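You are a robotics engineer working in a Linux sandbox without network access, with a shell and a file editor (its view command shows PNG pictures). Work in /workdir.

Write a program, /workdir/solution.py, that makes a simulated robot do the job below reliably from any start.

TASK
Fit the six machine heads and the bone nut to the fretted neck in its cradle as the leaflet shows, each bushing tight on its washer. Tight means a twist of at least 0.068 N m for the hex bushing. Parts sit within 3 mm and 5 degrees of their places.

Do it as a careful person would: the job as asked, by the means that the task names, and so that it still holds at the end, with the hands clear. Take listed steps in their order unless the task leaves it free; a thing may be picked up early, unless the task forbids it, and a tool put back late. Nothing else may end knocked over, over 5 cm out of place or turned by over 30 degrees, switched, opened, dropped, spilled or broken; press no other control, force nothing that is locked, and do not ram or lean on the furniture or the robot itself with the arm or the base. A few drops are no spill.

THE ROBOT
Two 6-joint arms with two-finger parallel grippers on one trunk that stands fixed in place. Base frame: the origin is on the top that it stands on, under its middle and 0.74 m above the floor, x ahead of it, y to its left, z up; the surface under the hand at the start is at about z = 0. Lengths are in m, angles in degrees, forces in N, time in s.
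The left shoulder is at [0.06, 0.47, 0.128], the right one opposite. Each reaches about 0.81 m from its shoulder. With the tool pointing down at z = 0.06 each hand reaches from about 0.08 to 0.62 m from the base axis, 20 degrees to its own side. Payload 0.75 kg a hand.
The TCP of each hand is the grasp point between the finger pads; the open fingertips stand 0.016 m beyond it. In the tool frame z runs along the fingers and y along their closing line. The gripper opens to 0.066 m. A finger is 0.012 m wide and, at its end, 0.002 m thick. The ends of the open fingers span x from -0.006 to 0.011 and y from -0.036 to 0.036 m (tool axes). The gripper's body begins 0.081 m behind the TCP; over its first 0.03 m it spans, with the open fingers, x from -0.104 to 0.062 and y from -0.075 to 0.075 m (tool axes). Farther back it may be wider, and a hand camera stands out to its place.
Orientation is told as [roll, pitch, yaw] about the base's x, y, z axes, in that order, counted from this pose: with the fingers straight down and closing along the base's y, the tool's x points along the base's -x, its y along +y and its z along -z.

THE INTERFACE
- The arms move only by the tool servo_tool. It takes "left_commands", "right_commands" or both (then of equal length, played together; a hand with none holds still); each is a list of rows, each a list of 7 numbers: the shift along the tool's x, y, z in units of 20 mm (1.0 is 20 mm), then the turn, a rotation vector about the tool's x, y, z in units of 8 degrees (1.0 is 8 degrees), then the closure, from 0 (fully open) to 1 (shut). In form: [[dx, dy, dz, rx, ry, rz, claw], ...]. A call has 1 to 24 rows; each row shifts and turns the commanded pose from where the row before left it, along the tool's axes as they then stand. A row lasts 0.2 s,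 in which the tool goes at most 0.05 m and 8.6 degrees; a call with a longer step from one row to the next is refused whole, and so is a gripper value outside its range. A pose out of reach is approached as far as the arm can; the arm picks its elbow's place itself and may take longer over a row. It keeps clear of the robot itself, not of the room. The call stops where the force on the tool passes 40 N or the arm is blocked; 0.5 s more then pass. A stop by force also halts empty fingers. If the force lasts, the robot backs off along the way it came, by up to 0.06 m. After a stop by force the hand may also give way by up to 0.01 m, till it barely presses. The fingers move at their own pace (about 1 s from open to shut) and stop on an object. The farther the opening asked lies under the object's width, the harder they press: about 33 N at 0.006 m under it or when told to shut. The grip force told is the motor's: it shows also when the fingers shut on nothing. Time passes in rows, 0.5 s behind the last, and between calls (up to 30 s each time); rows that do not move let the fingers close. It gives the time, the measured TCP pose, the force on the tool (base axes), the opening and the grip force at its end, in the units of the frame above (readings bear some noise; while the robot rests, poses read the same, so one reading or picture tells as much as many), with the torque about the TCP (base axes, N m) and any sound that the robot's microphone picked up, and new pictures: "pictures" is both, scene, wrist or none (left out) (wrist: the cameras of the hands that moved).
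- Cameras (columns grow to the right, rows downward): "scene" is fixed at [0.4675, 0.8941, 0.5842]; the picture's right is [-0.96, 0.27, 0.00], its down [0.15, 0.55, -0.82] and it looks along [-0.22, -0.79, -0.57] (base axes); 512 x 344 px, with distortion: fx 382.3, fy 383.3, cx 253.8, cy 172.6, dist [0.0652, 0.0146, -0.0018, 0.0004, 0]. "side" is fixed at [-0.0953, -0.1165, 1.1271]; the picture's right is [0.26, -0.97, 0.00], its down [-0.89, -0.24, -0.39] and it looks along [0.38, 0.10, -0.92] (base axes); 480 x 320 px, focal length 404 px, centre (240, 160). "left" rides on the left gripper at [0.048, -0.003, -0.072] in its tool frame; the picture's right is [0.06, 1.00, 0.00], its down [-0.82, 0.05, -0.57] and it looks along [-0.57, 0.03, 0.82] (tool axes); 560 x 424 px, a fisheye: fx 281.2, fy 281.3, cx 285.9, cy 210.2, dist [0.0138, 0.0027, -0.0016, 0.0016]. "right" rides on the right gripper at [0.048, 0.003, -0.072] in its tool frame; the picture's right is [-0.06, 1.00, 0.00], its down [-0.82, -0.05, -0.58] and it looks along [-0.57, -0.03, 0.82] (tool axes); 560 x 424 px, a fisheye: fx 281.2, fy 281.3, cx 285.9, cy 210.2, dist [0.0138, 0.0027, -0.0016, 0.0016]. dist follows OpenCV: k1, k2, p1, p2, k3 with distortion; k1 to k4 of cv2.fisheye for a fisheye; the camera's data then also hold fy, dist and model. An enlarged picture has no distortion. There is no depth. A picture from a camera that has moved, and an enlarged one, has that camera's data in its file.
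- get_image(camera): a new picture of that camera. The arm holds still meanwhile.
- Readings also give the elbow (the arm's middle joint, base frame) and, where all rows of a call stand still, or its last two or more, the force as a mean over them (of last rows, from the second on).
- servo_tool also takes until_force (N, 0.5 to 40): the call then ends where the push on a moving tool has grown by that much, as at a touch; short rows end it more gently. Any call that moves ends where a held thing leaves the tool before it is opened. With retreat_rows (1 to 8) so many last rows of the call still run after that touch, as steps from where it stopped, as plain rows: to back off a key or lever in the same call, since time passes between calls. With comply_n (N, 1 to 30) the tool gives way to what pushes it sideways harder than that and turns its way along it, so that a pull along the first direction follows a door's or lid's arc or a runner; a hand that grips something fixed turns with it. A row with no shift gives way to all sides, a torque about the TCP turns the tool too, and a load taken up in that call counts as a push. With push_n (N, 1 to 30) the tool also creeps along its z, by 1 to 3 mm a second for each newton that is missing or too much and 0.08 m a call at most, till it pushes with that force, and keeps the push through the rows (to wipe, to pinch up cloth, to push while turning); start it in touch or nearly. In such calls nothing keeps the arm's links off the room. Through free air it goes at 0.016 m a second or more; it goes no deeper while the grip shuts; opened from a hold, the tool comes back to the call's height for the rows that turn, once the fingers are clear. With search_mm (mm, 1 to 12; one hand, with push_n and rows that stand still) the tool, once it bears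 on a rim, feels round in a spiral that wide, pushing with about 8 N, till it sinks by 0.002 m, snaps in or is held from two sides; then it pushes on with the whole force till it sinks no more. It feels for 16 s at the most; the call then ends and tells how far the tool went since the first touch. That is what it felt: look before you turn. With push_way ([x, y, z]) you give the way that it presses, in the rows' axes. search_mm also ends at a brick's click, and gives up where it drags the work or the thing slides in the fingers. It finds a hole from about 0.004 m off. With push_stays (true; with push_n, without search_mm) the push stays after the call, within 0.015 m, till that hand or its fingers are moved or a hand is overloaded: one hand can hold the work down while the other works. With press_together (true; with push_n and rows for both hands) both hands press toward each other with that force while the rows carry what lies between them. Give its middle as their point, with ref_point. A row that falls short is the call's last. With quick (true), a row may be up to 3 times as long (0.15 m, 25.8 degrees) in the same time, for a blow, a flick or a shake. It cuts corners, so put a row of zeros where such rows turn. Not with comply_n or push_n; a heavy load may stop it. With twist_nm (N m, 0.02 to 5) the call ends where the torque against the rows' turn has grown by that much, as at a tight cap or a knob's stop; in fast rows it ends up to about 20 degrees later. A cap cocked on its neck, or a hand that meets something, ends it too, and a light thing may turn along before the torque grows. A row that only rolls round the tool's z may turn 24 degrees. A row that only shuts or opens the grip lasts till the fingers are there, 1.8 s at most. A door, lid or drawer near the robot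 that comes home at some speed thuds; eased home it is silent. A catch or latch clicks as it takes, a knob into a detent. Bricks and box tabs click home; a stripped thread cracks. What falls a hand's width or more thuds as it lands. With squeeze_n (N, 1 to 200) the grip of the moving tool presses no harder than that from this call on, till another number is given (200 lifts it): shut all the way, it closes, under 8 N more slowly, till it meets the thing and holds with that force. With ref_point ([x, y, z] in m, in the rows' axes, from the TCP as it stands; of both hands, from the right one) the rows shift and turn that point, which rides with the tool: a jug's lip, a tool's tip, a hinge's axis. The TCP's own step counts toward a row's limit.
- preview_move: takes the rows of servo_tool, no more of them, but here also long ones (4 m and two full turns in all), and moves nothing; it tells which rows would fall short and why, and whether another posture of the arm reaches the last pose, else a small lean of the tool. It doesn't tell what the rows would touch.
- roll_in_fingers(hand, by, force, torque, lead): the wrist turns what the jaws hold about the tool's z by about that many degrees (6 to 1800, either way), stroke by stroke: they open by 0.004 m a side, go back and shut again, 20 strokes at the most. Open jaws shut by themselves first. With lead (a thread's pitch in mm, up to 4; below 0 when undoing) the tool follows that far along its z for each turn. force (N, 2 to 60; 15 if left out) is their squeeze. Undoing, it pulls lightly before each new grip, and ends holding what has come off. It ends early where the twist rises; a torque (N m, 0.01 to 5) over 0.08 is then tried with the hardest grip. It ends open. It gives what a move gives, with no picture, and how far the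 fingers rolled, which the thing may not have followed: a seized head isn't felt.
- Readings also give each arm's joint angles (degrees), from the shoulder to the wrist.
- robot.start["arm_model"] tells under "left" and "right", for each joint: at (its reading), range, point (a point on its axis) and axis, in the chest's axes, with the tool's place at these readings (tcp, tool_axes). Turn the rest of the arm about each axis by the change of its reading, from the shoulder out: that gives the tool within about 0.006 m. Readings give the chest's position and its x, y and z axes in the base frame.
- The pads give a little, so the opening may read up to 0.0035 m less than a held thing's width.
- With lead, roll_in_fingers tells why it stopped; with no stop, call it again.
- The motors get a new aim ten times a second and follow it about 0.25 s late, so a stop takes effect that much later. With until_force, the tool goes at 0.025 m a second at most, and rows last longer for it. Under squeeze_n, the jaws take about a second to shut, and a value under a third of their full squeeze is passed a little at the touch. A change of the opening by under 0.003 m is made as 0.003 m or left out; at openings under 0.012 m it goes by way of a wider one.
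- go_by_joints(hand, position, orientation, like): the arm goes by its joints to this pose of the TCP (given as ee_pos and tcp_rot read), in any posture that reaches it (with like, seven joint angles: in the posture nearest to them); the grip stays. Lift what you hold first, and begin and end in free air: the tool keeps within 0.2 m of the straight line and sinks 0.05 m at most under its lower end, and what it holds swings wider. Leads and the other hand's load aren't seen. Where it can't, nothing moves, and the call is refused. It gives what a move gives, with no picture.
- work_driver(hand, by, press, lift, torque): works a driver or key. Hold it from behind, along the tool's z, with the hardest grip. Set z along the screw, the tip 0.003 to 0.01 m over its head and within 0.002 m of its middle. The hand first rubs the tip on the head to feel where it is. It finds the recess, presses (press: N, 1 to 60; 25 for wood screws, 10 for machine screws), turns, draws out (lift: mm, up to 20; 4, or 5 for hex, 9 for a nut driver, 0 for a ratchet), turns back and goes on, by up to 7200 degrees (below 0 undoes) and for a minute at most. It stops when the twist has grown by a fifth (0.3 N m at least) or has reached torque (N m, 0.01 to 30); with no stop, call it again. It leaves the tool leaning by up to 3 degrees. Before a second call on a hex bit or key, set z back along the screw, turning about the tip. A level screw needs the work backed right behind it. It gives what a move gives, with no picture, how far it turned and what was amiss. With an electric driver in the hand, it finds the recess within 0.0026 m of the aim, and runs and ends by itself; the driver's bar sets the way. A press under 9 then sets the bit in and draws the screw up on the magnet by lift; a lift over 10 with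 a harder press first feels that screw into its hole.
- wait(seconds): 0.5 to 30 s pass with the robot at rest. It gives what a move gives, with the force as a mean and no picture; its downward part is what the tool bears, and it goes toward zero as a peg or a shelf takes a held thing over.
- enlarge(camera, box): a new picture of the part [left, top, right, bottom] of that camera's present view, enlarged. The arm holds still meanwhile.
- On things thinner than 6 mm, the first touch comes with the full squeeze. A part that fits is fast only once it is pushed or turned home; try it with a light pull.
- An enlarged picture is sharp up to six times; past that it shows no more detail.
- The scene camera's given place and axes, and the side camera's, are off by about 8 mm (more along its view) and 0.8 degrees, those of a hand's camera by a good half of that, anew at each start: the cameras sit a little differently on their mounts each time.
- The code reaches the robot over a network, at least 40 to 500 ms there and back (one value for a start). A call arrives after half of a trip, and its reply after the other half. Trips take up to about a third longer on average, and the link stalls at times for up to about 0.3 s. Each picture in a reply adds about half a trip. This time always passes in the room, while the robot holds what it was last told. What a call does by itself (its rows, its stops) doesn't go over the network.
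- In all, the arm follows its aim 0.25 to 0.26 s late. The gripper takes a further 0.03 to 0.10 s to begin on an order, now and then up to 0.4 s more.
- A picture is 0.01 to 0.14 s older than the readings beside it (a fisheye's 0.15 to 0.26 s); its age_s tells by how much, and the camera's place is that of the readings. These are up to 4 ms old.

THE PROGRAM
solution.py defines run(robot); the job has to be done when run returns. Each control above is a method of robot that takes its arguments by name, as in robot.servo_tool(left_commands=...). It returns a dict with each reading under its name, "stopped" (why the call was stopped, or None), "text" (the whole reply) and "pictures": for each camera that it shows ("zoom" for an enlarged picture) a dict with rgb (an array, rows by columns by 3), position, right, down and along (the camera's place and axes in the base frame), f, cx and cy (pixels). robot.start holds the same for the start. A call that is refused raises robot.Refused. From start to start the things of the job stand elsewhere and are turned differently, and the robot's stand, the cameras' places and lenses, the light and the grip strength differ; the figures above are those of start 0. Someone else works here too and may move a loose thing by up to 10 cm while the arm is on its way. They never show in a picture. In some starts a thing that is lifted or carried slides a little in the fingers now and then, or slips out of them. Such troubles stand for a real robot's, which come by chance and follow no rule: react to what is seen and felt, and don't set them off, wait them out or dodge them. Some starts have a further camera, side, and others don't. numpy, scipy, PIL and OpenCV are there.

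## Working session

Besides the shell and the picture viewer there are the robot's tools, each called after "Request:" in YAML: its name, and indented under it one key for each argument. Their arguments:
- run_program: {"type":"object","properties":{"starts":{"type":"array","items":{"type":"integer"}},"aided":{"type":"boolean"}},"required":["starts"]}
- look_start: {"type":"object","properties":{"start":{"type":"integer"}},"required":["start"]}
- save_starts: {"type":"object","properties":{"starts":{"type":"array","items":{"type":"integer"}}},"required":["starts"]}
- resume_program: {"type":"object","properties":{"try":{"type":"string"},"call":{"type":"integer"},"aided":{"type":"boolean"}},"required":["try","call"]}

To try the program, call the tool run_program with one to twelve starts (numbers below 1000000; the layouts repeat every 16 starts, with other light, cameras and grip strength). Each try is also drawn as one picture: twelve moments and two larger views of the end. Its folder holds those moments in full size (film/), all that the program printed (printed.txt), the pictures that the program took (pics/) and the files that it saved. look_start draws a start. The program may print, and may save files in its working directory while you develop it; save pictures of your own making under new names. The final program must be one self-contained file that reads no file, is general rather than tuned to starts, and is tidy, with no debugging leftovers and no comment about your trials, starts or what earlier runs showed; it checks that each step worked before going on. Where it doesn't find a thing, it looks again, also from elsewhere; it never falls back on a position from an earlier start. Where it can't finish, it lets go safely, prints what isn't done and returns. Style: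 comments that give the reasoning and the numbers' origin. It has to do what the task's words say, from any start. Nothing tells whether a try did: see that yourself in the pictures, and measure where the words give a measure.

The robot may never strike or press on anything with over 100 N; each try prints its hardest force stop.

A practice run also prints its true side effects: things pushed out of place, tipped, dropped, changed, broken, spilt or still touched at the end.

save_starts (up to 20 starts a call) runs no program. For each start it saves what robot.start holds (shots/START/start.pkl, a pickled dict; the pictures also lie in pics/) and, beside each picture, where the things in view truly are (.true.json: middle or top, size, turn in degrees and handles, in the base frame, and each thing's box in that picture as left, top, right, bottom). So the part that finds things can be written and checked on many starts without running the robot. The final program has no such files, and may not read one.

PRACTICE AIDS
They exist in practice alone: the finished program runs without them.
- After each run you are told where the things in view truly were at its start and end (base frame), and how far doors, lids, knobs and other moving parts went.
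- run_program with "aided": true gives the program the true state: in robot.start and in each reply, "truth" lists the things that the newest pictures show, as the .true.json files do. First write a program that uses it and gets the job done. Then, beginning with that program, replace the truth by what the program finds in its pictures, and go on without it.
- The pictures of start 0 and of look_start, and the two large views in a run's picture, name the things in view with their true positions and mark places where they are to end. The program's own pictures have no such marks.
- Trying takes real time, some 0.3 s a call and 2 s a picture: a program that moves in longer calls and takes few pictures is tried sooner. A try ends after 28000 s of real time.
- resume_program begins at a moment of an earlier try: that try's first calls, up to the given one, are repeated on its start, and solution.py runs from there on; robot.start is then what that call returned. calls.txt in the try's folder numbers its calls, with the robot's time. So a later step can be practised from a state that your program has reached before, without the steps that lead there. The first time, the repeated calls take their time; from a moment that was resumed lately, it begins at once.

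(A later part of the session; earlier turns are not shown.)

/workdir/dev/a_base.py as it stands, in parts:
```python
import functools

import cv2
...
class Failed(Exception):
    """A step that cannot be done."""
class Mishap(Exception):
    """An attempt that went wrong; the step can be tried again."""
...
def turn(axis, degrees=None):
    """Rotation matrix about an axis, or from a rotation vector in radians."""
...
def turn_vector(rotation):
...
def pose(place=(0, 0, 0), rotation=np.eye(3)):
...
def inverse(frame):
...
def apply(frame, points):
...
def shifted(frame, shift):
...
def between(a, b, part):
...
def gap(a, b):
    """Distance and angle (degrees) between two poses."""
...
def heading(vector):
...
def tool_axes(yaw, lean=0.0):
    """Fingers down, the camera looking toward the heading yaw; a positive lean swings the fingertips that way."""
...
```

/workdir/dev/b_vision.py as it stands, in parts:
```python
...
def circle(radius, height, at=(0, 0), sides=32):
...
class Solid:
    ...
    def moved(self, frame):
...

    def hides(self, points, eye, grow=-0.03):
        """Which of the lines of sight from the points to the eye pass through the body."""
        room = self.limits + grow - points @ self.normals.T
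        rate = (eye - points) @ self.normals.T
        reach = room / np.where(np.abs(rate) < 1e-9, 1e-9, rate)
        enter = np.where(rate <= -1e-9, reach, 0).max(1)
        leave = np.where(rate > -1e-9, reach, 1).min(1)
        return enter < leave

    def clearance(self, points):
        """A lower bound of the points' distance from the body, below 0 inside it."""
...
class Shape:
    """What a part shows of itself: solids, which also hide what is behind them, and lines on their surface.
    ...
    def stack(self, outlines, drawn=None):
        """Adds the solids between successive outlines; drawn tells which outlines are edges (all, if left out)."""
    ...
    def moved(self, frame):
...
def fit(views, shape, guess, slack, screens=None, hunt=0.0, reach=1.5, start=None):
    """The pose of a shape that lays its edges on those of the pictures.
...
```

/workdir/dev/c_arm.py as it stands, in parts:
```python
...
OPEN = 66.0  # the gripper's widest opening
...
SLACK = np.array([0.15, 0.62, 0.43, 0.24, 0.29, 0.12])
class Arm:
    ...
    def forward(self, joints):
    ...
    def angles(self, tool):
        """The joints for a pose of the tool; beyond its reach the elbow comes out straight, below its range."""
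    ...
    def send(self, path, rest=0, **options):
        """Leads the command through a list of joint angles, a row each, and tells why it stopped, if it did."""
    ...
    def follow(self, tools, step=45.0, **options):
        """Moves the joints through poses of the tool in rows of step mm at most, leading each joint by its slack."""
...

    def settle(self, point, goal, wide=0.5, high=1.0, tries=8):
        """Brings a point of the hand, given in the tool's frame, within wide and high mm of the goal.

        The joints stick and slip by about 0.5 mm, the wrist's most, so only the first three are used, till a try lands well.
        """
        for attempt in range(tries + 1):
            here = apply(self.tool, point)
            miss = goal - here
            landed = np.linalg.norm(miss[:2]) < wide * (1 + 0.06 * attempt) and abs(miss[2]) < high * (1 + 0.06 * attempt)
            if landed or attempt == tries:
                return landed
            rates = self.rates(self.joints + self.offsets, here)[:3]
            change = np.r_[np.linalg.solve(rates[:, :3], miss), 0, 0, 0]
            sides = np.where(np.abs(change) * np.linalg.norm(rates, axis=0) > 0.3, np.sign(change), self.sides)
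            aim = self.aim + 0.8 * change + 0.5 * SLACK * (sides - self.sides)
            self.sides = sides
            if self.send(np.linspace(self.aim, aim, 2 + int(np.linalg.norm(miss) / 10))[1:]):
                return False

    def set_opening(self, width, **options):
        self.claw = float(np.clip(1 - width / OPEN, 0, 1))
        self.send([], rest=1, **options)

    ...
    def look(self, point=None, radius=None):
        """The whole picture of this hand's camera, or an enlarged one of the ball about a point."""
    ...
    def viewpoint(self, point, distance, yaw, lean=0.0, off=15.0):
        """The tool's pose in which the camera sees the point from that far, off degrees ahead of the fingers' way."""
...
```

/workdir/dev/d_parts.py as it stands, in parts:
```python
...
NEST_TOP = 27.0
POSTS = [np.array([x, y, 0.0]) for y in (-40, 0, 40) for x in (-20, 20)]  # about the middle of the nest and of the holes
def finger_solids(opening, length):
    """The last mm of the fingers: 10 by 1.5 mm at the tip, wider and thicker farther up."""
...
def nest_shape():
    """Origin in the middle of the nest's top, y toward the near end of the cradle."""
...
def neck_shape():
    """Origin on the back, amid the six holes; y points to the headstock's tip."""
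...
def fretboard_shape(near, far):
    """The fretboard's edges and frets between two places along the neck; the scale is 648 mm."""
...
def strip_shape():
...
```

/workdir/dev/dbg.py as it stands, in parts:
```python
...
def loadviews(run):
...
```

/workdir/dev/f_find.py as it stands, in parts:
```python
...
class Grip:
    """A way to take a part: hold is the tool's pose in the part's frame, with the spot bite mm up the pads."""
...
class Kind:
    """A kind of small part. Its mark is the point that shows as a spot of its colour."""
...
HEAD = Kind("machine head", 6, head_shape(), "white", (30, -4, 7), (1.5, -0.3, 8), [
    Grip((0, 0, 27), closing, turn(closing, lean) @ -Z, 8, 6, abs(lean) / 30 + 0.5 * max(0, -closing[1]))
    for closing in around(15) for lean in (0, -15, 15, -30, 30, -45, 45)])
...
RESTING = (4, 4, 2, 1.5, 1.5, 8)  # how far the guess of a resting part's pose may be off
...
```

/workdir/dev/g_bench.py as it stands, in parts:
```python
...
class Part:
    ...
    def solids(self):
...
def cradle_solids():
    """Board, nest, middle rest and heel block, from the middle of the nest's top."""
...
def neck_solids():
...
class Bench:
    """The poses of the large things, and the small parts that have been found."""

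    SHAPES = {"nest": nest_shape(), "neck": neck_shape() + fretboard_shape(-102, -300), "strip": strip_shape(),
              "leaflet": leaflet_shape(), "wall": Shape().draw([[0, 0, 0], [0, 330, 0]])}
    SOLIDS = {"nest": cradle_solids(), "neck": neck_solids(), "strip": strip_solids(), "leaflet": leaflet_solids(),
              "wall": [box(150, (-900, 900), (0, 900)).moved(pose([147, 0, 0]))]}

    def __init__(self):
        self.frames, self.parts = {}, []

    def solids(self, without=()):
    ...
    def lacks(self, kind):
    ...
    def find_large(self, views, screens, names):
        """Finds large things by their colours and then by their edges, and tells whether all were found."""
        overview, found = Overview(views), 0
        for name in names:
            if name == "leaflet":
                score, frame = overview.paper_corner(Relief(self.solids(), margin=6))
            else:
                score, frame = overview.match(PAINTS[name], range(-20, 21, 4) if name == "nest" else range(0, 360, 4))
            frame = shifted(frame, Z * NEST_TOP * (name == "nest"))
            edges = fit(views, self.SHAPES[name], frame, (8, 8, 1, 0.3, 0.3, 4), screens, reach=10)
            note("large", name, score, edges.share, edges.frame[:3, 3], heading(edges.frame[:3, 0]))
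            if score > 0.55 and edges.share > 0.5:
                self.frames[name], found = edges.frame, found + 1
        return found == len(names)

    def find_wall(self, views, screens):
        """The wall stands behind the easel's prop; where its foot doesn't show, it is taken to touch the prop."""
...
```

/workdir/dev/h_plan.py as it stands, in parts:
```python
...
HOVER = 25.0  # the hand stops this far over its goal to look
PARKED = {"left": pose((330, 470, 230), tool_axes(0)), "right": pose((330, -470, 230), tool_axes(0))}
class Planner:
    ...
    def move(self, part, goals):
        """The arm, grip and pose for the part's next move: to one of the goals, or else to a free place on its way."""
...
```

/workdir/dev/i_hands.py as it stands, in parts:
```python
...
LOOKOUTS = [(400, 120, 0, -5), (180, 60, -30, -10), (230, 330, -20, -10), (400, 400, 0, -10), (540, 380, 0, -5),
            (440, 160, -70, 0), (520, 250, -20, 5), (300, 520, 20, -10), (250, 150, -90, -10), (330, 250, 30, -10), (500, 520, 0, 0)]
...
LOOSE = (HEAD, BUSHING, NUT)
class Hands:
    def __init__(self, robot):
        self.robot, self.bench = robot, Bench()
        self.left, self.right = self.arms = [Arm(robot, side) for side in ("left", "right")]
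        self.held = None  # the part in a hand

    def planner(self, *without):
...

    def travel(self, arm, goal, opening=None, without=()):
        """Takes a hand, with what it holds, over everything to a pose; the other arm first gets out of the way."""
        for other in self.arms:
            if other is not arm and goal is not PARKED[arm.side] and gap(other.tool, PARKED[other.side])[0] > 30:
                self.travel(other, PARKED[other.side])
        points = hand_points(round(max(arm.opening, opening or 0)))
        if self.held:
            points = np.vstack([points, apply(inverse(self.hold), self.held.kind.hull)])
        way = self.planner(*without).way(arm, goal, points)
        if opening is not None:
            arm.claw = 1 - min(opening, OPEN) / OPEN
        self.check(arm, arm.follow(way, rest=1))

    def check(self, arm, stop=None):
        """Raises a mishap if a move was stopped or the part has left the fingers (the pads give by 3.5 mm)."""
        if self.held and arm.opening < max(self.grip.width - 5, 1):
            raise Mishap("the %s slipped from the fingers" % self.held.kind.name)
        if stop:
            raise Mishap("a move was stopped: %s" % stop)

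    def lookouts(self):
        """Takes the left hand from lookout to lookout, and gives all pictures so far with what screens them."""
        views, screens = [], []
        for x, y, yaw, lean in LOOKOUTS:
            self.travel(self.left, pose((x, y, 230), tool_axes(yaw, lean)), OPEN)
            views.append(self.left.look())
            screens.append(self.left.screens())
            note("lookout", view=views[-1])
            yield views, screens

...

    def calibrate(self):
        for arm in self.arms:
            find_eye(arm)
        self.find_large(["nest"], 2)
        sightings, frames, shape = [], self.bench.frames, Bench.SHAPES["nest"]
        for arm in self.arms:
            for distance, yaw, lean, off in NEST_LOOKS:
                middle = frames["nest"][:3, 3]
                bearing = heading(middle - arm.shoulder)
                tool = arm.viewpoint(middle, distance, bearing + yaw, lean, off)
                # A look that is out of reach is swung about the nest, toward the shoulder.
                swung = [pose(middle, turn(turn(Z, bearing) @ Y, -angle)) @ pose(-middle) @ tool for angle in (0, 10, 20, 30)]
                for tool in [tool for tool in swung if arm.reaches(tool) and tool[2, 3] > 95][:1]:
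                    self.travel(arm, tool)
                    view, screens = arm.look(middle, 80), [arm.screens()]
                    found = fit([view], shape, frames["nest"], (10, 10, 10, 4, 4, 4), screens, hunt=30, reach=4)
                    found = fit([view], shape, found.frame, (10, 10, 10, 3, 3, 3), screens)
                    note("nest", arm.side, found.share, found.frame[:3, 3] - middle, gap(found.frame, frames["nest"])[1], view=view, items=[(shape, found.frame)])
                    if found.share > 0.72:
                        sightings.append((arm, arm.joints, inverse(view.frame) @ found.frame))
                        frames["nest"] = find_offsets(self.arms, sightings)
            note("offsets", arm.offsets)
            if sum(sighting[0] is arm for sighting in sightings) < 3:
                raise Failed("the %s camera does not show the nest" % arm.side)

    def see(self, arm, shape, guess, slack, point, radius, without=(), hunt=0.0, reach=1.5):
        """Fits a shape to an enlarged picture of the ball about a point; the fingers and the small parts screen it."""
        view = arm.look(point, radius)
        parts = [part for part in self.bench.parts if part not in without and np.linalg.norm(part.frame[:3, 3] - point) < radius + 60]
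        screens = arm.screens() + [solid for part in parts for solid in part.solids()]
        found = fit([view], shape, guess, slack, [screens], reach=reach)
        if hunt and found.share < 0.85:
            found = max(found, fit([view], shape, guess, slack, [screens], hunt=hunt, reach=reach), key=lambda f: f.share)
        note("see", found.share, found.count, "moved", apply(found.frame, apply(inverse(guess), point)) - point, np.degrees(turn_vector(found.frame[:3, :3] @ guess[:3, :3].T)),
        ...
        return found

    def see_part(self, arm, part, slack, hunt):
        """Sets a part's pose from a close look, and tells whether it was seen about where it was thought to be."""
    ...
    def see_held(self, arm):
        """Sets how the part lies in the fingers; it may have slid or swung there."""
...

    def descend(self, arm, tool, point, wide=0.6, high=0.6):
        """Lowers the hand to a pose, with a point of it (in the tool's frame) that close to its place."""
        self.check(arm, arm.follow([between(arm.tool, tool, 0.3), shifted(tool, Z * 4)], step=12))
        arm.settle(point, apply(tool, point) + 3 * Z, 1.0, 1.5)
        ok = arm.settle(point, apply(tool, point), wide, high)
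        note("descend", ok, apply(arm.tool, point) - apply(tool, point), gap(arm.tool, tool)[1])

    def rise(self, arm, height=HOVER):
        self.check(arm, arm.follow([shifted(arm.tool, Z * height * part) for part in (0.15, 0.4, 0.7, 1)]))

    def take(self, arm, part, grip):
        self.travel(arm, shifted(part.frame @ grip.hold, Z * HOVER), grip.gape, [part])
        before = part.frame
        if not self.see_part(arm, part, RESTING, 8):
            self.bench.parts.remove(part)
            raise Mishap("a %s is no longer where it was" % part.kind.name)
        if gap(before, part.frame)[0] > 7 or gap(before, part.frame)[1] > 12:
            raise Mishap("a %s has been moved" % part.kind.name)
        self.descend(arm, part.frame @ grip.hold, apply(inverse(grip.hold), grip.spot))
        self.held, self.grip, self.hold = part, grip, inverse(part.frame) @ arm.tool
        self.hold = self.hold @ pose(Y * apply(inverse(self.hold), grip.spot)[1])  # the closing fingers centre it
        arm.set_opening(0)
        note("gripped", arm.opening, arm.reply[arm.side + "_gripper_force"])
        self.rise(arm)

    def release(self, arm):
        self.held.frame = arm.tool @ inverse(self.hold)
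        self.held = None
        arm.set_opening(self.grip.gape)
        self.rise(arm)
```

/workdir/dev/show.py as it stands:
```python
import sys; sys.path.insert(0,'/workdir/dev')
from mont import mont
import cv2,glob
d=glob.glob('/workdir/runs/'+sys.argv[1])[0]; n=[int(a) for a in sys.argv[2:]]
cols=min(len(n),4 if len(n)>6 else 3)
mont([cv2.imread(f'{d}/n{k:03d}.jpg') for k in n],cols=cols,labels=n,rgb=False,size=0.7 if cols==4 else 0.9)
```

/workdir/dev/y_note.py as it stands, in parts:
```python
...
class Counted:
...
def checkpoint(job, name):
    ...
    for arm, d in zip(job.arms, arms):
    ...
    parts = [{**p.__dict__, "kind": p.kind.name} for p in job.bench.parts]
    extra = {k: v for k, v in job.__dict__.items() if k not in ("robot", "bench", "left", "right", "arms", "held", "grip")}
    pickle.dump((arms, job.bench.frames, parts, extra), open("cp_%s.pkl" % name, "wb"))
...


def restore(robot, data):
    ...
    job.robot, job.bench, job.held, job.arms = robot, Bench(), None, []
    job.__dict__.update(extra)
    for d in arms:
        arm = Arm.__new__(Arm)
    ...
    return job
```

View /workdir/tmp/a.png

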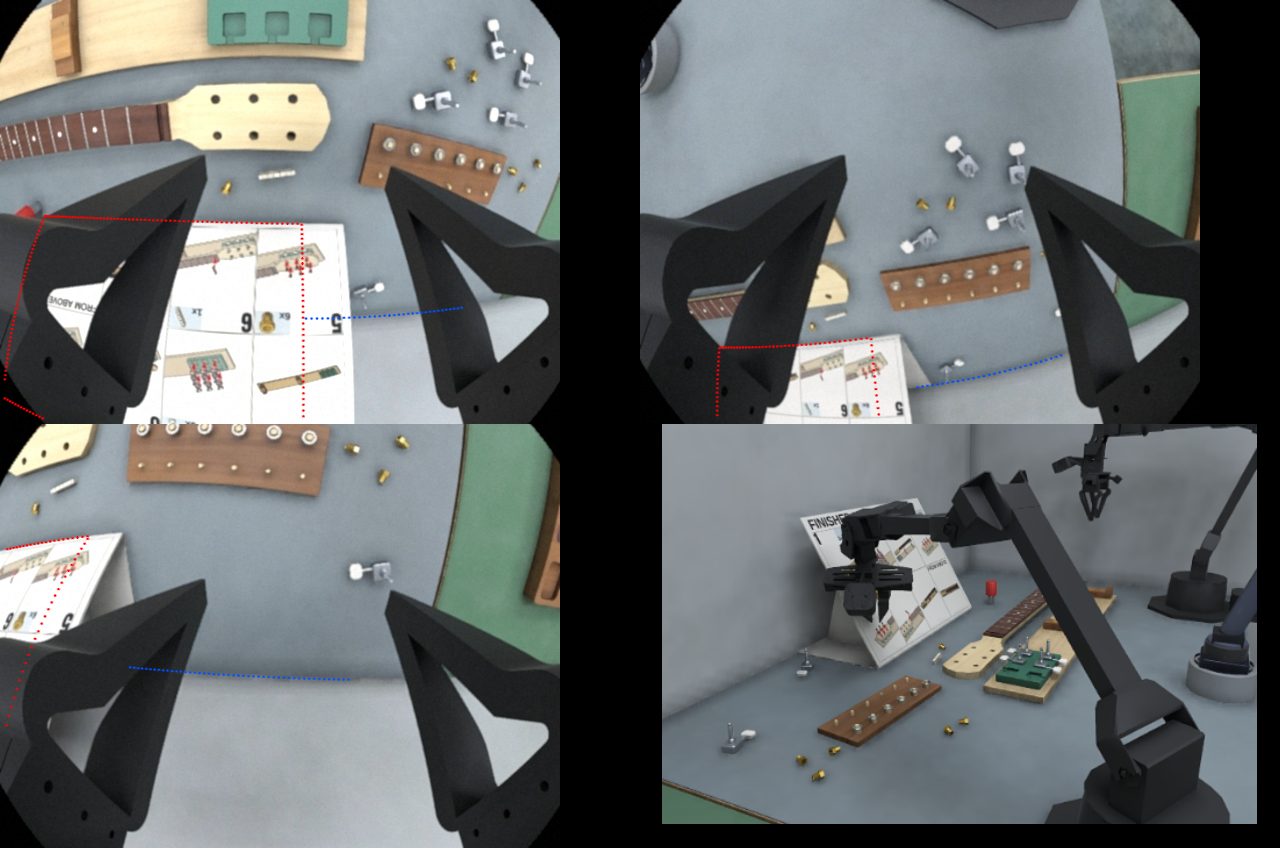

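```bash
cd /workdir
python3 - <<'E'
p='dev/g_bench.py'; s=open(p).read()
old=s[s.index("            frame = shifted(frame, Z * NEST_TOP"):s.index("        return found == len(names)")]
new='''            # The leaflet's print blurs its corner and has lines like its left edge, so the outermost good fit is taken.
            shifts = [Y * y for y in range(-24, 130, 12)] if name == "leaflet" else [Z * NEST_TOP * (name == "nest")]
            fits = [fit(views, self.SHAPES[name], shifted(frame, shift), (8, 8, 1, 0.3, 0.3, 4), screens, reach=10) for shift in shifts]
            edges = max(fits, key=lambda one: one.share + one.frame[1, 3] / 1500)
            note("large", name, score, edges.share, edges.frame[:3, 3], heading(edges.frame[:3, 0]), sorted({(round(f.frame[1, 3]), round(float(f.share), 2)) for f in fits}))
            if score > 0.55 and edges.share > 0.65:
                self.frames[name], found = edges.frame, found + 1
'''
s=s.replace(old,new)
s=s.replace('''SHAPES = {"nest": nest_shape(), "neck": neck_shape() + fretboard_shape(-102, -300), "strip": strip_shape(),''','''SHAPES = {"nest": nest_shape(), "neck": neck_shape() + fretboard_shape(-102, -330), "strip": strip_shape(),''')
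open(p,'w').write(s)

p='dev/c_arm.py'; s=open(p).read()
old=s[s.index("    def settle"):s.index("    def set_opening")]
new='''    def nudge(self, point, shift):
        """Shifts a point of the hand, given in the tool's frame, by the first three joints alone: the wrist's stick most."""
        rates = self.rates(self.joints + self.offsets, apply(self.tool, point))[:3]
        change = np.r_[np.linalg.solve(rates[:, :3], shift), 0, 0, 0]
        sides = np.where(np.abs(change) * np.linalg.norm(rates, axis=0) > 0.3, np.sign(change), self.sides)
        aim = self.aim + change + 0.5 * SLACK * (sides - self.sides)
        self.sides = sides
        return self.send(np.linspace(self.aim, aim, 2 + int(np.linalg.norm(shift) / 6))[1:])

    def settle(self, point, goal, wide, high, tries=8):
        """Brings a point of the hand within wide and high mm of the goal. Each try lands about 0.5 mm off, by chance."""
        for attempt in range(tries):
            miss, ease = goal - apply(self.tool, point), 1 + 0.06 * attempt
            if np.linalg.norm(miss[:2]) < wide * ease and abs(miss[2]) < high * ease:
                return None
            stop = self.nudge(point, 0.8 * miss)
            if stop:
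                return stop

    def over(self, tool, point, height):
        """The pose with a point of the hand that much higher and the wrist's joints the same."""
        joints, goal = self.angles(tool), apply(tool, point) + Z * height
        for _ in range(3):
            here = apply(self.forward(joints), point)
            joints[:3] += np.linalg.solve(self.rates(joints, here)[:3, :3], goal - here)
        return self.forward(joints)

'''
s=s.replace(old,new)
open(p,'w').write(s)

p='dev/i_hands.py'; s=open(p).read()
s=s.replace('''    def travel(self, arm, goal, opening=None, without=()):''','''    def travel(self, arm, goal, opening=None, without=(), alone=True):''')
s=s.replace('''if other is not arm and goal is not PARKED[arm.side] and gap(other.tool, PARKED[other.side])[0] > 30:
                self.travel(other, PARKED[other.side])''','''if alone and other is not arm and gap(other.tool, PARKED[other.side])[0] > 30:
                self.travel(other, PARKED[other.side], alone=False)''')
s=s.replace('''        if self.held:
            points = np.vstack''','''        if self.holder is arm:
            points = np.vstack''')
s=s.replace('''        if self.held and arm.opening''','''        if self.holder is arm and arm.opening''')
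s=s.replace('''        self.held = None  # the part in a hand
''','''        self.held = self.holder = None  # the part in a hand, and that hand's arm
        self.grip = self.hold = None  # how it was taken, and the tool's pose in its frame
''')
old=s[s.index("    def lookouts"):s.index("    def calibrate")]
new='''    def lookouts(self, near=None):
        """Takes the left hand from lookout to lookout, and gives all pictures so far with what screens them."""
        views, screens = [], []
        order = LOOKOUTS if near is None else sorted(LOOKOUTS, key=lambda look: np.linalg.norm(look[:2] - near[:2]))
        for x, y, yaw, lean in order:
            self.travel(self.left, pose((x, y, 230), tool_axes(yaw, lean)), OPEN)
            views.append(self.left.look())
            screens.append(self.left.screens())
            note("lookout", view=views[-1])
            yield views, screens

    def find_large(self, names, least, near=None):
        for views, screens in self.lookouts(near):
            if len(views) >= least and self.bench.find_large(views, screens, names):
                return views, screens
        raise Failed("not in sight: " + " or ".join(names))

    def find_parts(self, kinds, near=None):
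        for views, _ in self.lookouts(near):
            self.bench.find_parts(self.left, views[-1], kinds)
            if not any(map(self.bench.lacks, kinds)):
                return

'''
s=s.replace(old,new)
s=s.replace('''the fingers and the small parts screen it."""
        view = arm.look(point, radius)
        parts = [part for part in self.bench.parts if part not in without and np.linalg.norm(part.frame[:3, 3] - point) < radius + 60]
        screens = arm.screens() + [solid for part in parts for solid in part.solids()]
''','''the fingers and other things screen it."""
        view = arm.look(point, radius)
        screens = arm.screens() + [solid.shrunk(0.8) for solid in self.bench.solids(without) if solid.clearance(point) < radius + 40]
''')
old=s[s.index("    def descend"):]
new='''    def descend(self, arm, tool, point, wide=0.6, high=0.6):
        """Lowers the hand to a pose, with a point of it (in the tool's frame) that close to its place.

        The last mm are gone in steps that each mend the side error, so that no joint has to turn back.
        """
        goal = apply(tool, point)
        start = min(7.0, (apply(arm.tool, point) - goal)[2] - 3)
        self.check(arm, arm.follow([between(arm.tool, arm.over(tool, point, start), part) for part in (0.4, 0.8, 1)], step=12))
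        trail = []
        for height in np.arange(start - 2.5, 0.5, -2.5):
            trail.append(apply(arm.tool, point) - goal)
            self.check(arm, arm.settle(point, goal + Z * height, wide, 1.0, tries=1))
        trail.append(apply(arm.tool, point) - goal)
        self.check(arm, arm.settle(point, goal, wide, high))
        note("descend", *trail, "->", apply(arm.tool, point) - goal, gap(arm.tool, tool)[1])

    def sink(self, arm, point, goal, press):
        """Lowers a point of the hand onto its goal, with the command at most press mm beyond; gives the mm it stays over it."""
        way = (apply(arm.tool, point) - goal)[2] + press
        trail = []
        while way > 0.3 and (press or (apply(arm.tool, point) - goal)[2] > 1):
            miss, step = goal - apply(arm.tool, point), min(way, 2.5)
            self.check(arm, arm.nudge(point, [*np.clip(0.7 * miss[:2], -0.8, 0.8), -step]))
            way -= step
            trail.append(apply(arm.tool, point) - goal)
        note("sink", *trail, arm.force)
        return (apply(arm.tool, point) - goal)[2]

    def rise(self, arm, height=HOVER):
        self.check(arm, arm.follow([shifted(arm.tool, Z * height * part) for part in (0.15, 0.4, 0.7, 1)]))

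    def close_on(self, arm, part, grip):
        self.descend(arm, part.frame @ grip.hold, apply(inverse(grip.hold), grip.spot))
        self.held, self.holder, self.grip, self.hold = part, arm, grip, inverse(part.frame) @ arm.tool
        self.hold = self.hold @ pose(Y * apply(inverse(self.hold), grip.spot)[1])  # the closing fingers centre it
        arm.set_opening(0)
        note("gripped", arm.opening, arm.reply[arm.side + "_gripper_force"])

    def take(self, arm, part, grip):
        self.travel(arm, shifted(part.frame @ grip.hold, Z * HOVER), grip.gape, [part])
        before = part.frame
        if not self.see_part(arm, part, RESTING, 8):
            self.lose(part)
            raise Mishap("a %s is no longer where it was" % part.kind.name)
        if gap(before, part.frame)[0] > 7 or gap(before, part.frame)[1] > 12:
            raise Mishap("a %s has been moved" % part.kind.name)
        self.close_on(arm, part, grip)
        self.rise(arm)

    def release(self, arm):
        self.held.frame = arm.tool @ inverse(self.hold)
        self.held = self.holder = None
        arm.set_opening(self.grip.gape)
        self.rise(arm)

    def lose(self, part):
        self.bench.parts.remove(part)
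        self.last_seen = part.frame[:3, 3]

    def set_down(self, arm, stop):
        self.travel(arm, shifted(stop @ self.hold, Z * HOVER))
        self.see_held(arm)
        self.descend(arm, stop @ self.hold, apply(inverse(self.hold), self.grip.spot), 2, 0.6)
        self.release(arm)

    def bring(self, part, goals):
        """Takes a part in a grip that suits one of the goals, if need be after putting it down elsewhere."""
        for _ in range(4):
            arm, grip, goal = self.planner(part).move(part, goals)
            self.take(arm, part, grip)
            if any(goal is one for one in goals):
                return arm, goal
            self.set_down(arm, goal)
        raise Mishap("no grip on a %s suits its place" % part.kind.name)
'''
s=s.replace(old,new)
s=s.replace('''        self.grip = self.hold = None  # how it was taken, and the tool's pose in its frame
''','''        self.grip = self.hold = None  # how it was taken, and the tool's pose in its frame
        self.last_seen = None  # where a part was last lost from sight
''')
open(p,'w').write(s)
p='dev/b_vision.py'; s=open(p).read()
s=s.replace('''    def hides(self''','''    def shrunk(self, by):
        smaller = copy.copy(self)
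        smaller.limits = self.limits - by
        return smaller

    def hides(self''')
open(p,'w').write(s)
p='dev/a_base.py'; s=open(p).read()
s=s.replace("import functools\n","import copy\nimport functools\n")
open(p,'w').write(s)
p='dev/y_note.py'; s=open(p).read()
s=s.replace('"held", "grip")','"held", "grip", "holder")').replace("    job.__dict__.update(extra)\n","    job.holder = job.last_seen = None\n    job.__dict__.update(extra)\n")
open(p,'w').write(s)
E
cat > dev/j_job.py <<'E'


# ---------------------------------------------------------------- the job

POCKET_DEPTH = 5.0
NECK_SEAT = pose(Z * (11 - POCKET_DEPTH))  # the headstock lies on the 11 mm housings
POST_TOP = 29.0  # over the neck's back
NECK = Kind("neck", 1, Shape(neck_solids()) + neck_shape(), None, (0, 0, 0), (0, -260, 14), [
    Grip((0, y, 23), side * X, -Z, 11, 46.5, abs(y + 268) / 15) for y in (-268, -280, -250) for side in (-1, 1)])


def post_tops():
    rings = [(3, 16), (3, 21.9), (2.25, 24), (3, 26), (3, 27.6), (2, POST_TOP)]
    return sum((Shape().stack([circle(radius, height, post) for radius, height in rings], drawn=[5]) for post in POSTS), Shape())


class Job(Hands):
    def survey(self):
        self.calibrate()
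        self.bench.find_wall(*self.find_large(["neck", "strip", "leaflet"], 5))
        self.find_parts(LOOSE)

    def attempt(self, step, *arguments):
        for _ in range(3):
            try:
                return step(*arguments)
            except Mishap as mishap:
                note("MISHAP", mishap)
                reason = mishap
                if self.held:
                    raise Failed(reason)
        raise Failed(reason)

    def loose(self, kind):
        """A part of this kind that is still to be fitted."""
        if self.bench.lacks(kind):
            self.find_parts([kind], self.last_seen)
        for part in self.bench.parts:
            if part.kind is kind and not part.fitted:
                return part
        raise Failed("a %s is not in sight" % kind.name)

    def see_large(self, arm, name, spot=(0, 0, 0), radius=70, slack=(3, 3, 3, 0.7, 0.7, 0.7), shape=None, without=()):
        frame = self.bench.frames[name]
        found = self.see(arm, shape or Bench.SHAPES[name], frame, slack, apply(frame, spot), radius, [name, *without], hunt=8)
        if found.share < 0.6:
            raise Mishap("the %s is not where it was" % name)
        return found.frame

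    def see_nest(self, arm):
        return self.see_large(arm, "nest")

    def see_headstock(self, arm, spot=(0, 0, 14)):
        heads = [part for part in self.bench.parts if part.kind is HEAD]
        return self.see_large(arm, "neck", spot, 65, shape=Bench.SHAPES["neck"] + post_tops(), without=heads)

    def insert(self, arm, see_work, seat, foot, depth, wide, press, short):
        """Lowers the held part into a seat on the work, which its foot meets depth mm before it is home."""
        for attempt in range(5):
            self.see_held(arm)
            goal = see_work(arm) @ seat
            tool, point = goal @ self.hold, apply(inverse(self.hold), foot)
            self.descend(arm, arm.over(tool, point, depth + 1.5), point, wide, 0.8)
            if self.sink(arm, point, apply(goal, foot), press) < short:
                return goal
            self.rise(arm, depth + 12)
        raise Mishap("a %s does not go into its place" % self.held.kind.name)

    def fit_head(self, post):
        part, seat = self.loose(HEAD), pose(post - Z * POCKET_DEPTH, turn(Z, 0 if post[0] > 0 else 180))
        arm, goal = self.bring(part, [self.bench.frames["nest"] @ seat])
        self.travel(arm, shifted(goal @ self.hold, Z * (POCKET_DEPTH + 14)))
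        goal = self.insert(arm, self.see_nest, seat, (0, 0, 0), POCKET_DEPTH, 0.45, 2.0, 2.0)
        self.release(arm)
        part.frame = goal
        self.see_part(arm, part, (2, 2, 2, 5, 5, 5), 4)
        off = inverse(self.see_nest(arm) @ seat) @ part.frame
        note("SEATED head", off[:3, 3], np.degrees(turn_vector(off[:3, :3])))
        part.frame, part.fitted = self.bench.frames["nest"] @ seat, True

    def fit_neck(self):
        frames, watcher, arm = self.bench.frames, self.left, self.right
        planner, goal = self.planner("neck"), frames["nest"] @ NECK_SEAT
        costs = (planner.costs(NECK, frames["neck"]) + planner.costs(NECK, goal))[1]
        note("neck costs", costs)
        grip = NECK.grips[np.argmin(costs)]
        self.travel(watcher, watcher.viewpoint(apply(goal, [0, 0, 30]), 230, -75, 15, 15), OPEN)
        self.travel(arm, shifted(frames["neck"] @ grip.hold, Z * 40), grip.gape + 4, alone=False)
        goal = self.see_nest(watcher) @ NECK_SEAT
        lying = self.see_large(watcher, "neck", (0, -10, 14), 95)
        neck = Part(NECK, self.see_large(arm, "neck", grip.spot, 50, (3, 3, 3, 0.5, 0.5, 1)))
        self.close_on(arm, neck, grip)
        drift = lying @ inverse(neck.frame)  # from the right arm's reckoning to the left camera's

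        def watch():
            frames["neck"] = drift @ arm.tool @ inverse(self.hold)
            frames["neck"] = self.see_large(watcher, "neck", (0, -10, 14), 95, (6, 6, 10, 2, 2, 2))
            self.hold = inverse(frames["neck"]) @ drift @ arm.tool
            off = inverse(goal) @ frames["neck"]
            note("neck off", off[:3, 3], np.degrees(turn_vector(off[:3, :3])), arm.force)

        def aim(height):
            return inverse(drift) @ shifted(goal, Z * height) @ self.hold

        self.rise(arm, 25)
        watch()
        self.check(arm, arm.follow([inverse(drift) @ shifted(lying, Z * 80) @ self.hold], step=15))
        watch()
        self.check(arm, arm.follow([aim(47)], step=15))
        for height in (42, 36, 32):
            watch()
            self.check(arm, arm.follow([aim(height)], step=15))
        for height in (31, 26, 18, 10, 6):
            watch()
            self.check(arm, arm.settle(inverse(self.hold)[:3, 3], apply(inverse(drift) @ goal, Z * height), 0.8, 1.5, 4))
        watch()
        self.sink(arm, inverse(self.hold)[:3, 3], apply(inverse(drift), goal[:3, 3]), 6)
        watch()
        self.release(arm)
        frames["neck"] = goal
        off = inverse(goal) @ self.see_headstock(watcher)
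        note("SEATED neck", off[:3, 3], np.degrees(turn_vector(off[:3, :3])))
        frames["neck"] = frames["nest"] @ NECK_SEAT

    def fit_heads(self):
        for post in POSTS:
            self.attempt(self.fit_head, post)
E
cat > tmp/exp6.py <<'E'


def run(robot):
    job=Job(Counted(robot))
    try:
        job.survey(); checkpoint(job,'survey')
        job.fit_heads(); checkpoint(job,'heads')
        job.fit_neck(); checkpoint(job,'neck')
    except (Failed,Mishap) as e: note('FAILED',e); print(e)
E
cat > tmp/a.py <<'E'
exec(open('/workdir/dev/dbg.py').read())
def note(*a,**k): print(*a)
for run in ('012_start10','012_start8','012_start11'):
    job=restore(None,open(f'runs/{run}/cp_survey.pkl','rb').read())
    V=loadviews(run); lk=[int(l.split('#')[1]) for l in open(f'runs/{run}/log.txt') if 'lookout' in l][2:7]
    vs=[V[k][0] for k in lk]; S=[[so.moved(v.frame@inverse(job.left.eye)) for so in finger_solids(66,85)] for v in vs]
    del job.bench.frames['wall'],job.bench.frames['leaflet']; job.bench.parts=[]
    job.bench.find_large(vs,S,['leaflet'])
V=loadviews('012_start10'); job=restore(None,open(f'runs/012_start10/cp_survey.pkl','rb').read())
for a,b,k in ((42,43,0),(49,50,1),(54,55,2),(61,62,3)):
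    v,fr,sc=V[a]; N=V[b][1][0]; seat=pose(POSTS[k]-Z*5,turn(Z,0 if POSTS[k][0]>0 else 180))
    f=fit([v],HEAD.shape,N@seat,(2,2,2,5,5,5),[sc+[s.moved(N).shrunk(.8) for s in cradle_solids()]]); off=inverse(N@seat)@f.frame
    print(f.share,off[:3,3],np.degrees(turn_vector(off[:3,:3])))
E
python3 tmp/a.py; ./mk.sh tmp/exp6.py
```

```text
large leaflet 1.0 0.9601392669557508 [545.64 188.62  -1.  ] 0.7125937473206089 [(118, 0.64), (119, 0.64), (138, 0.64), (153, 0.65), (177, 0.75), (189, 0.96), (206, 0.7), (221, 0.62), (232, 0.6), (269, 0.56), (272, 0.57)]
large leaflet 1.0 0.9752761404168798 [547.8  243.36  -1.7 ] 0.732260190123827 [(196, 0.69), (211, 0.71), (234, 0.92), (240, 0.91), (243, 0.98), (260, 0.75), (270, 0.74), (278, 0.72), (284, 0.69), (301, 0.62), (307, 0.59), (330, 0.54), (353, 0.56)]
large leaflet 1.0 0.9032690156609834 [539.37 112.32  -2.21] 0.5217323561857489 [(82, 0.57), (102, 0.82), (112, 0.9), (146, 0.67), (155, 0.64), (161, 0.63), (171, 0.6), (192, 0.56), (200, 0.53), (222, 0.53), (227, 0.5)]
0.9167286176154614 [-0.82  0.16  1.88] [ 0.63 -0.37 -1.05]
0.8489743904909511 [-0.1   0.54  2.28] [-0.06  4.8  -0.06]
0.9295220429100949 [-0.79 -0.38  1.06] [ 1.46  0.06 -0.08]
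0.8380987308505532 [-0.26 -0.09  1.08] [-0.13  0.25 -1.42]
```

Request:
run_program:
  starts: [10,12,13]

```text
start 10: the program ran to its end; ended at 495 s after 346 calls; force stops 0; side effects: none; picture: runs/013_start10/film.png
truly, at the start (base frame, m): fretted maple neck middle [0.413, -0.172, 0.014], turned -90.0 degrees; slotted bone nut middle [0.481, 0.099, 0.005], turned 9.0 degrees; machine head middle [0.382, 0.274, 0.02], turned -160.0 degrees; dished washer middle [0.453, 0.392, 0.018], turned -96.0 degrees; machine head middle [0.384, 0.388, 0.02], turned -175.0 degrees; dished washer middle [0.449, 0.359, 0.018], turned -96.0 degrees; machine head middle [0.289, 0.353, 0.02], turned 115.0 degrees; dished washer middle [0.446, 0.325, 0.018], turned -96.0 degrees; machine head middle [0.314, 0.414, 0.02], turned 88.0 degrees; dished washer middle [0.442, 0.291, 0.018], turned -96.0 degrees; machine head middle [0.59, 0.473, 0.02], turned -166.0 degrees; dished washer middle [0.439, 0.257, 0.018], turned -96.0 degrees; machine head middle [0.673, 0.245, 0.02], turned 29.0 degrees; dished washer middle [0.436, 0.223, 0.018], turned -96.0 degrees; hex bushing middle [0.482, 0.474, 0.005], turned -19.0 degrees; hex bushing middle [0.342, 0.327, 0.005], turned 151.0 degrees
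truly, at the end (base frame, m): fretted maple neck middle [0.298, -0.147, 0.051], turned -90.0 degrees; slotted bone nut middle [0.481, 0.099, 0.005], turned 9.0 degrees; machine head middle [0.264, 0.059, 0.042], turned 90.0 degrees; dished washer middle [0.453, 0.392, 0.018], turned -96.0 degrees; machine head middle [0.33, 0.056, 0.042], turned -91.0 degrees; dished washer middle [0.449, 0.359, 0.018], turned -96.0 degrees; machine head middle [0.33, 0.136, 0.042], turned -90.0 degrees; dished washer middle [0.446, 0.325, 0.018], turned -96.0 degrees; machine head middle [0.264, 0.099, 0.042], turned 90.0 degrees; dished washer middle [0.442, 0.291, 0.018], turned -96.0 degrees; machine head middle [0.264, 0.139, 0.042], turned 90.0 degrees; dished washer middle [0.439, 0.257, 0.018], turned -96.0 degrees; machine head middle [0.33, 0.096, 0.042], turned -91.0 degrees; dished washer middle [0.436, 0.223, 0.018], turned -96.0 degrees; hex bushing middle [0.482, 0.474, 0.005], turned -19.0 degrees; hex bushing middle [0.342, 0.327, 0.005], turned 151.0 degrees

start 12: the program ran to its end; ended at 608 s after 436 calls; force stops 0; side effects: none; picture: runs/013_start12/film.png
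truly, at the start (base frame, m): fretted maple neck middle [0.414, -0.199, 0.014], turned -90.0 degrees; slotted bone nut middle [0.648, 0.346, 0.005], turned 70.0 degrees; machine head middle [0.169, 0.092, 0.02], turned 68.0 degrees; dished washer middle [0.457, 0.355, 0.018], turned -90.0 degrees; machine head middle [0.344, 0.315, 0.02], turned -3.0 degrees; dished washer middle [0.457, 0.321, 0.018], turned -90.0 degrees; machine head middle [0.125, 0.353, 0.02], turned 57.0 degrees; dished washer middle [0.457, 0.287, 0.018], turned -90.0 degrees; machine head middle [0.692, 0.249, 0.02], turned -84.0 degrees; dished washer middle [0.457, 0.253, 0.018], turned -90.0 degrees; machine head middle [0.171, 0.177, 0.02], turned -138.0 degrees; dished washer middle [0.457, 0.219, 0.018], turned -90.0 degrees; machine head middle [0.24, 0.265, 0.02], turned 170.0 degrees; dished washer middle [0.457, 0.185, 0.018], turned -90.0 degrees; hex bushing middle [0.346, 0.419, 0.005], turned 166.0 degrees; hex bushing middle [0.384, 0.26, 0.005], turned -50.0 degrees
truly, at the end (base frame, m): fretted maple neck middle [0.414, -0.199, 0.014], turned -90.0 degrees; slotted bone nut middle [0.648, 0.346, 0.005], turned 70.0 degrees; machine head middle [0.33, 0.005, 0.042], turned -90.0 degrees; dished washer middle [0.457, 0.355, 0.018], turned -90.0 degrees; machine head middle [0.264, 0.009, 0.042], turned 89.0 degrees; dished washer middle [0.457, 0.321, 0.018], turned -90.0 degrees; machine head middle [0.125, 0.353, 0.02], turned 57.0 degrees; dished washer middle [0.457, 0.287, 0.018], turned -90.0 degrees; machine head middle [0.264, 0.088, 0.042], turned 90.0 degrees; dished washer middle [0.457, 0.253, 0.018], turned -90.0 degrees; machine head middle [0.264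, 0.048, 0.042], turned 90.0 degrees; dished washer middle [0.457, 0.219, 0.018], turned -90.0 degrees; machine head middle [0.33, 0.046, 0.042], turned -90.0 degrees; dished washer middle [0.457, 0.185, 0.018], turned -90.0 degrees; hex bushing middle [0.346, 0.419, 0.005], turned 166.0 degrees; hex bushing middle [0.384, 0.26, 0.005], turned -50.0 degrees
a machine head is not in sight

start 13: the program ran to its end; ended at 405 s after 375 calls; force stops 1, the hardest at 42 N; side effects: none; picture: runs/013_start13/film.png
truly, at the start (base frame, m): fretted maple neck middle [0.433, -0.301, 0.014], turned -90.0 degrees; slotted bone nut middle [0.395, 0.068, 0.005], turned -81.0 degrees; machine head middle [0.171, 0.339, 0.02], turned -167.0 degrees; dished washer middle [0.457, 0.355, 0.018], turned -90.0 degrees; machine head middle [0.6, 0.324, 0.02], turned -179.0 degrees; dished washer middle [0.457, 0.321, 0.018], turned -90.0 degrees; machine head middle [0.285, 0.403, 0.02], turned -9.0 degrees; dished washer middle [0.457, 0.287, 0.018], turned -90.0 degrees; machine head middle [0.373, 0.435, 0.02], turned 65.0 degrees; dished washer middle [0.457, 0.253, 0.018], turned -90.0 degrees; machine head middle [0.473, 0.101, 0.02], turned -48.0 degrees; dished washer middle [0.457, 0.219, 0.018], turned -90.0 degrees; machine head middle [0.356, 0.213, 0.02], turned -168.0 degrees; dished washer middle [0.457, 0.185, 0.018], turned -90.0 degrees; hex bushing middle [0.27, 0.181, 0.005], turned 138.0 degrees; hex bushing middle [0.389, 0.145, 0.005], turned 95.0 degrees
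truly, at the end (base frame, m): fretted maple neck middle [0.297, -0.199, 0.047], turned -90.0 degrees; slotted bone nut middle [0.395, 0.068, 0.005], turned -81.0 degrees; machine head middle [0.264, 0.088, 0.042], turned 90.0 degrees; dished washer middle [0.457, 0.355, 0.018], turned -90.0 degrees; machine head middle [0.33, 0.086, 0.042], turned -88.0 degrees; dished washer middle [0.457, 0.321, 0.018], turned -90.0 degrees; machine head middle [0.264, 0.048, 0.042], turned 89.0 degrees; dished washer middle [0.457, 0.287, 0.018], turned -90.0 degrees; machine head middle [0.33, 0.045, 0.042], turned -89.0 degrees; dished washer middle [0.457, 0.253, 0.018], turned -90.0 degrees; machine head middle [0.33, 0.005, 0.042], turned -89.0 degrees; dished washer middle [0.457, 0.219, 0.018], turned -90.0 degrees; machine head middle [0.264, 0.008, 0.042], turned 90.0 degrees; dished washer middle [0.457, 0.185, 0.018], turned -90.0 degrees; hex bushing middle [0.27, 0.181, 0.005], turned 138.0 degrees; hex bushing middle [0.389, 0.145, 0.005], turned 96.0 degrees
```

```bash
cd /workdir; for s in 10 13; do sed -n '/CHECKPOINT heads/,$p' runs/013_start$s/log.txt | cut -c1-170 | grep -v '\] see 0.[89]'; done; grep -h 'sink\|SEATED head\|MISHAP\|STOP' runs/013_start13/log.txt | cut -c1-190 | head -30;  grep -h 'SEATED head\|MISHAP' runs/013_start1[02]/log.txt | cut -c1-190
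```

```text
[292 432] CHECKPOINT heads
[292 432] neck costs [2.01 2.01 1.81 1.81  inf  inf]
[297 441] see 0.68 144 moved [0.6  2.21 1.43] [0.23 0.22 0.21] sd [0.38 0.12 0.76] #82
[308 455] descend [0.41 1.78 8.06] [-0.62  0.84  4.93] [-0.34 -0.7   1.43] -> [-0.55 -0.31 -1.19] 0.43
[309 457] gripped 47.20 33.10
[311 458] neck off [113.64 -24.09 -16.52] [-0.3  0.5 -0.2] [  0.4   0.8 -11.4]
[313 461] neck off [115.71 -26.36  34.75] [-1.04  0.44 -0.4 ] [  0.9   1.1 -10.6]
[315 464] neck off [ 3.02  0.33 48.88] [-0.13 -0.52 -0.33] [ 7.3  8.2 -4.5]
[317 466] neck off [ 0.62  0.09 46.  ] [ 0.22 -0.84  0.13] [ 0.4  0.6 -2. ]
[319 468] neck off [-0.35 -0.08 40.22] [ 0.26 -0.94  0.35] [-0.3  1.  -1.6]
[321 469] neck off [ 0.68 -0.57 35.27] [ 0.19 -0.55  0.16] [ 0.  -0.2 -2.6]
[325 473] neck off [-1.25  0.45 31.62] [ 0.09 -0.17  0.37] [-2.1 -3.3 -3.3]
[329 477] neck off [-0.29  0.44 26.87] [-0.19 -0.05  0.26] [-3.8 -3.9 -4.8]
[333 481] neck off [-0.47 -0.03 17.13] [-0.96  0.44  0.28] [-3.6 -4.9 -5.2]
[335 483] neck off [-0.61 -0.25 11.61] [-1.25  0.67  0.27] [-3.5 -5.1 -4.7]
[337 484] neck off [-0.61 -0.04  6.09] [-1.59  1.39  0.26] [-5.4 -6.5 -6.1]
[342 490] sink [-0.91  0.31  5.46] [-0.49  0.62  1.6 ] [-0.36  0.71  0.78] [-0.29  0.48 -1.17] [-0.32  0.4  -3.48] [-5.  -5.4 -4.6]
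[343 490] neck off [0.36 1.13 4.76] [-0.36  2.03  0.34] [-5.  -5.4 -4.6]
[346 495] see 0.79 340 moved [1.68 0.74 3.42] [ 0.58 -0.16 -0.13] sd [0.05 0.08 0.17] #95
[346 495] SEATED neck [1.72 0.85 3.43] [ 0.57 -0.17 -0.13]
[346 495] CHECKPOINT neck
[326 363] CHECKPOINT heads
[326 363] neck costs [1.01 1.01 1.81 1.81  inf  inf]
[337 376] descend [-1.65  3.5   7.47] [-1.11 -0.26  3.51] [-0.81  0.03  0.85] -> [-0.51  0.02 -0.33] 2.01
[338 378] gripped 46.90 24.70
[340 379] neck off [ 139.1  -100.98  -12.12] [ 0.66  1.35 -0.92] [  1.1   0.5 -11.1]
[342 381] neck off [ 138.83 -101.01   41.81] [ 0.73  1.11 -1.18] [  1.8   1.2 -10.4]
[344 384] neck off [ 7.43  4.74 55.77] [ 0.51 -0.74 -1.05] [ 5.3  6.7 -5.1]
[346 385] neck off [-0.57  1.52 47.79] [ 0.66  0.08 -0.16] [-0.7  1.  -1.5]
[348 386] neck off [-0.58 -0.36 42.24] [ 0.7  -0.05 -0.15] [ 0.1  1.3 -1.3]
[350 387] neck off [ 0.53 -1.1  37.2 ] [ 0.67 -0.13 -0.3 ] [ 0.6 -0.4 -2.3]
[355 391] neck off [-0.23 -0.04 29.3 ] [-0.    0.19 -0.11] [ 4.5  4.8 -5.5]
[358 392] neck off [ 0.88  0.55 28.2 ] [ 0.11  0.13 -0.09] [-3.  -3.5 -3.7]
[361 395] neck off [ 0.9  -0.06 16.47] [-0.87  0.69 -0.19] [-3.2 -5.1 -5.8]
[363 396] neck off [ 0.52  0.66 14.13] [-0.81  0.89 -0.22] [-4.4 -4.4 -5.6]
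[366 398] neck off [-0.2  -0.43  5.33] [-1.3   1.67 -0.21] [-4.4 -5.2 -5.8]
[371 402] sink [0.15 0.36 2.38] [0.25 0.46 2.38] [-0.37  0.44 -1.38] [-0.99  0.39 -2.3 ] [-0.2  -0.03 -2.2 ] [-2.2 -0.6 -3.2]
[372 402] neck off [1.77 0.86 4.75] [-0.05  1.94 -0.44] [-2.2 -0.6 -3.2]
[375 405] SEATED neck [ 2.16 -0.97 -2.24] [ 0.09 -0.43  0.11]
[375 405] CHECKPOINT neck
[80 126] STOPPED servo_tool stopped in row 3 (left hand): the force on the tool passed its limit at 42 N (the readings are from after the stop); the commanded pose is now the measured one
[80 126] MISHAP a move was stopped: stopped in row 3 (left hand): the force on the tool passed its limit at 42 N (the readings are from after the stop); the commanded pose is now the measure
[101 147] sink [-0.7   0.33  6.8 ] [0.38 0.73 7.1 ] [0.85 0.74 7.1 ] [ 0.64 -0.38  6.99] [-3.9  6.1  0.2]
[116 159] sink [ 1.1  -0.98  6.26] [ 1.54 -0.69  6.06] [ 1.43 -0.69  5.96] [ 1.33 -0.79  5.86] [ 1.2 -1.   7.9]
[129 169] sink [ 0.16 -0.13  3.51] [ 0.2  -0.17  1.12] [ 0.2  -0.27  0.52] [ 0.26 -0.36  0.42] [-2.7  4.4  5.8]
[133 172] SEATED head [-0.4   0.17  2.19] [ 0.01  0.32 -0.04]
[165 202] sink [-0.09  0.09  5.5 ] [0.34 0.49 3.92] [0.56 0.18 1.13] [0.56 0.08 1.03] [-2.6  4.1  3.3]
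[169 204] SEATED head [0.52 0.12 1.82] [-0.02 -0.1  -0.18]
[191 233] sink [-0.26  0.44  4.25] [-0.22  0.5   2.14] [-0.02  0.2   0.54] [-3.6  7.8  1.2]
[195 235] SEATED head [-0.09 -0.14  2.36] [ 0.36 -0.01 -0.31]
[220 269] sink [ 0.12 -0.14  7.14] [ 0.69 -1.98  6.91] [ 0.17 -1.21  6.34] [ 0.16 -0.91  5.94] [-2.9  3.9  1.3]
[236 281] sink [-0.87  0.45  4.6 ] [-0.63  0.11  1.62] [-0.13 -0.19  1.12] [-4.9  9.3  0.7]
[240 284] SEATED head [-0.02 -0.29  1.72] [ 0.07 -0.03  0.11]
[266 311] sink [0.82 0.36 4.41] [0.46 0.62 1.23] [ 0.48  0.03 -0.86] [ 0.61 -0.13 -0.84] [-3.7 11.1  5.3]
[270 313] SEATED head [-0.66  0.24  1.35] [0.35 0.44 0.77]
[293 338] sink [ 0.44 -0.91  6.84] [ 0.54 -1.    6.14] [ 0.7  -0.96  5.95] [ 0.7  -0.96  5.95] [-1.7  2.9  8.3]
[310 352] sink [-0.9   0.62  5.68] [-0.1  -0.28  5.68] [ 0.27 -0.24  5.18] [-5.7  6.5  2.6]
[322 361] sink [-0.72  0.72  3.81] [-0.49  0.81  2.13] [-0.52  0.46  1.23] [ 0.28 -0.24  1.04] [-5.6  7.5  5.6]
[326 363] SEATED head [-0.01 -0.06  2.33] [ 0.19  0.07 -0.56]
[371 402] sink [0.15 0.36 2.38] [0.25 0.46 2.38] [-0.37  0.44 -1.38] [-0.99  0.39 -2.3 ] [-0.2  -0.03 -2.2 ] [-2.2 -0.6 -3.2]
[101 177] SEATED head [-0.68  0.41  1.09] [ 0.18  0.17 -0.24]
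[104 187] MISHAP a machine head is no longer where it was
[137 232] SEATED head [ 0.38 -0.95  1.41] [-0.24  0.21 -0.42]
[160 264] SEATED head [-0.11  0.12  0.75] [ 0.09  0.52 -0.03]
[224 345] SEATED head [0.2  0.15 0.61] [-0.53  0.31  0.24]
[251 382] SEATED head [-0.03  0.27  0.72] [-0.1   0.59 -0.76]
[292 432] SEATED head [ 0.22 -0.4   1.43] [ 0.02 -0.1  -0.4 ]
[155 238] SEATED head [-0.46 -0.02  1.92] [ 0.51 -0.18 -0.63]
[227 330] SEATED head [-0.07 -0.7   1.81] [-0.06  0.19  0.26]
[282 402] SEATED head [-0.56  0.53  1.36] [ 0.05  0.49 -0.01]
[342 478] SEATED head [ 0.04 -0.25  1.19] [0.06 0.29 0.04]
[407 562] SEATED head [-0.51  0.66  0.05] [ 0.37 -0.04  0.01]
```

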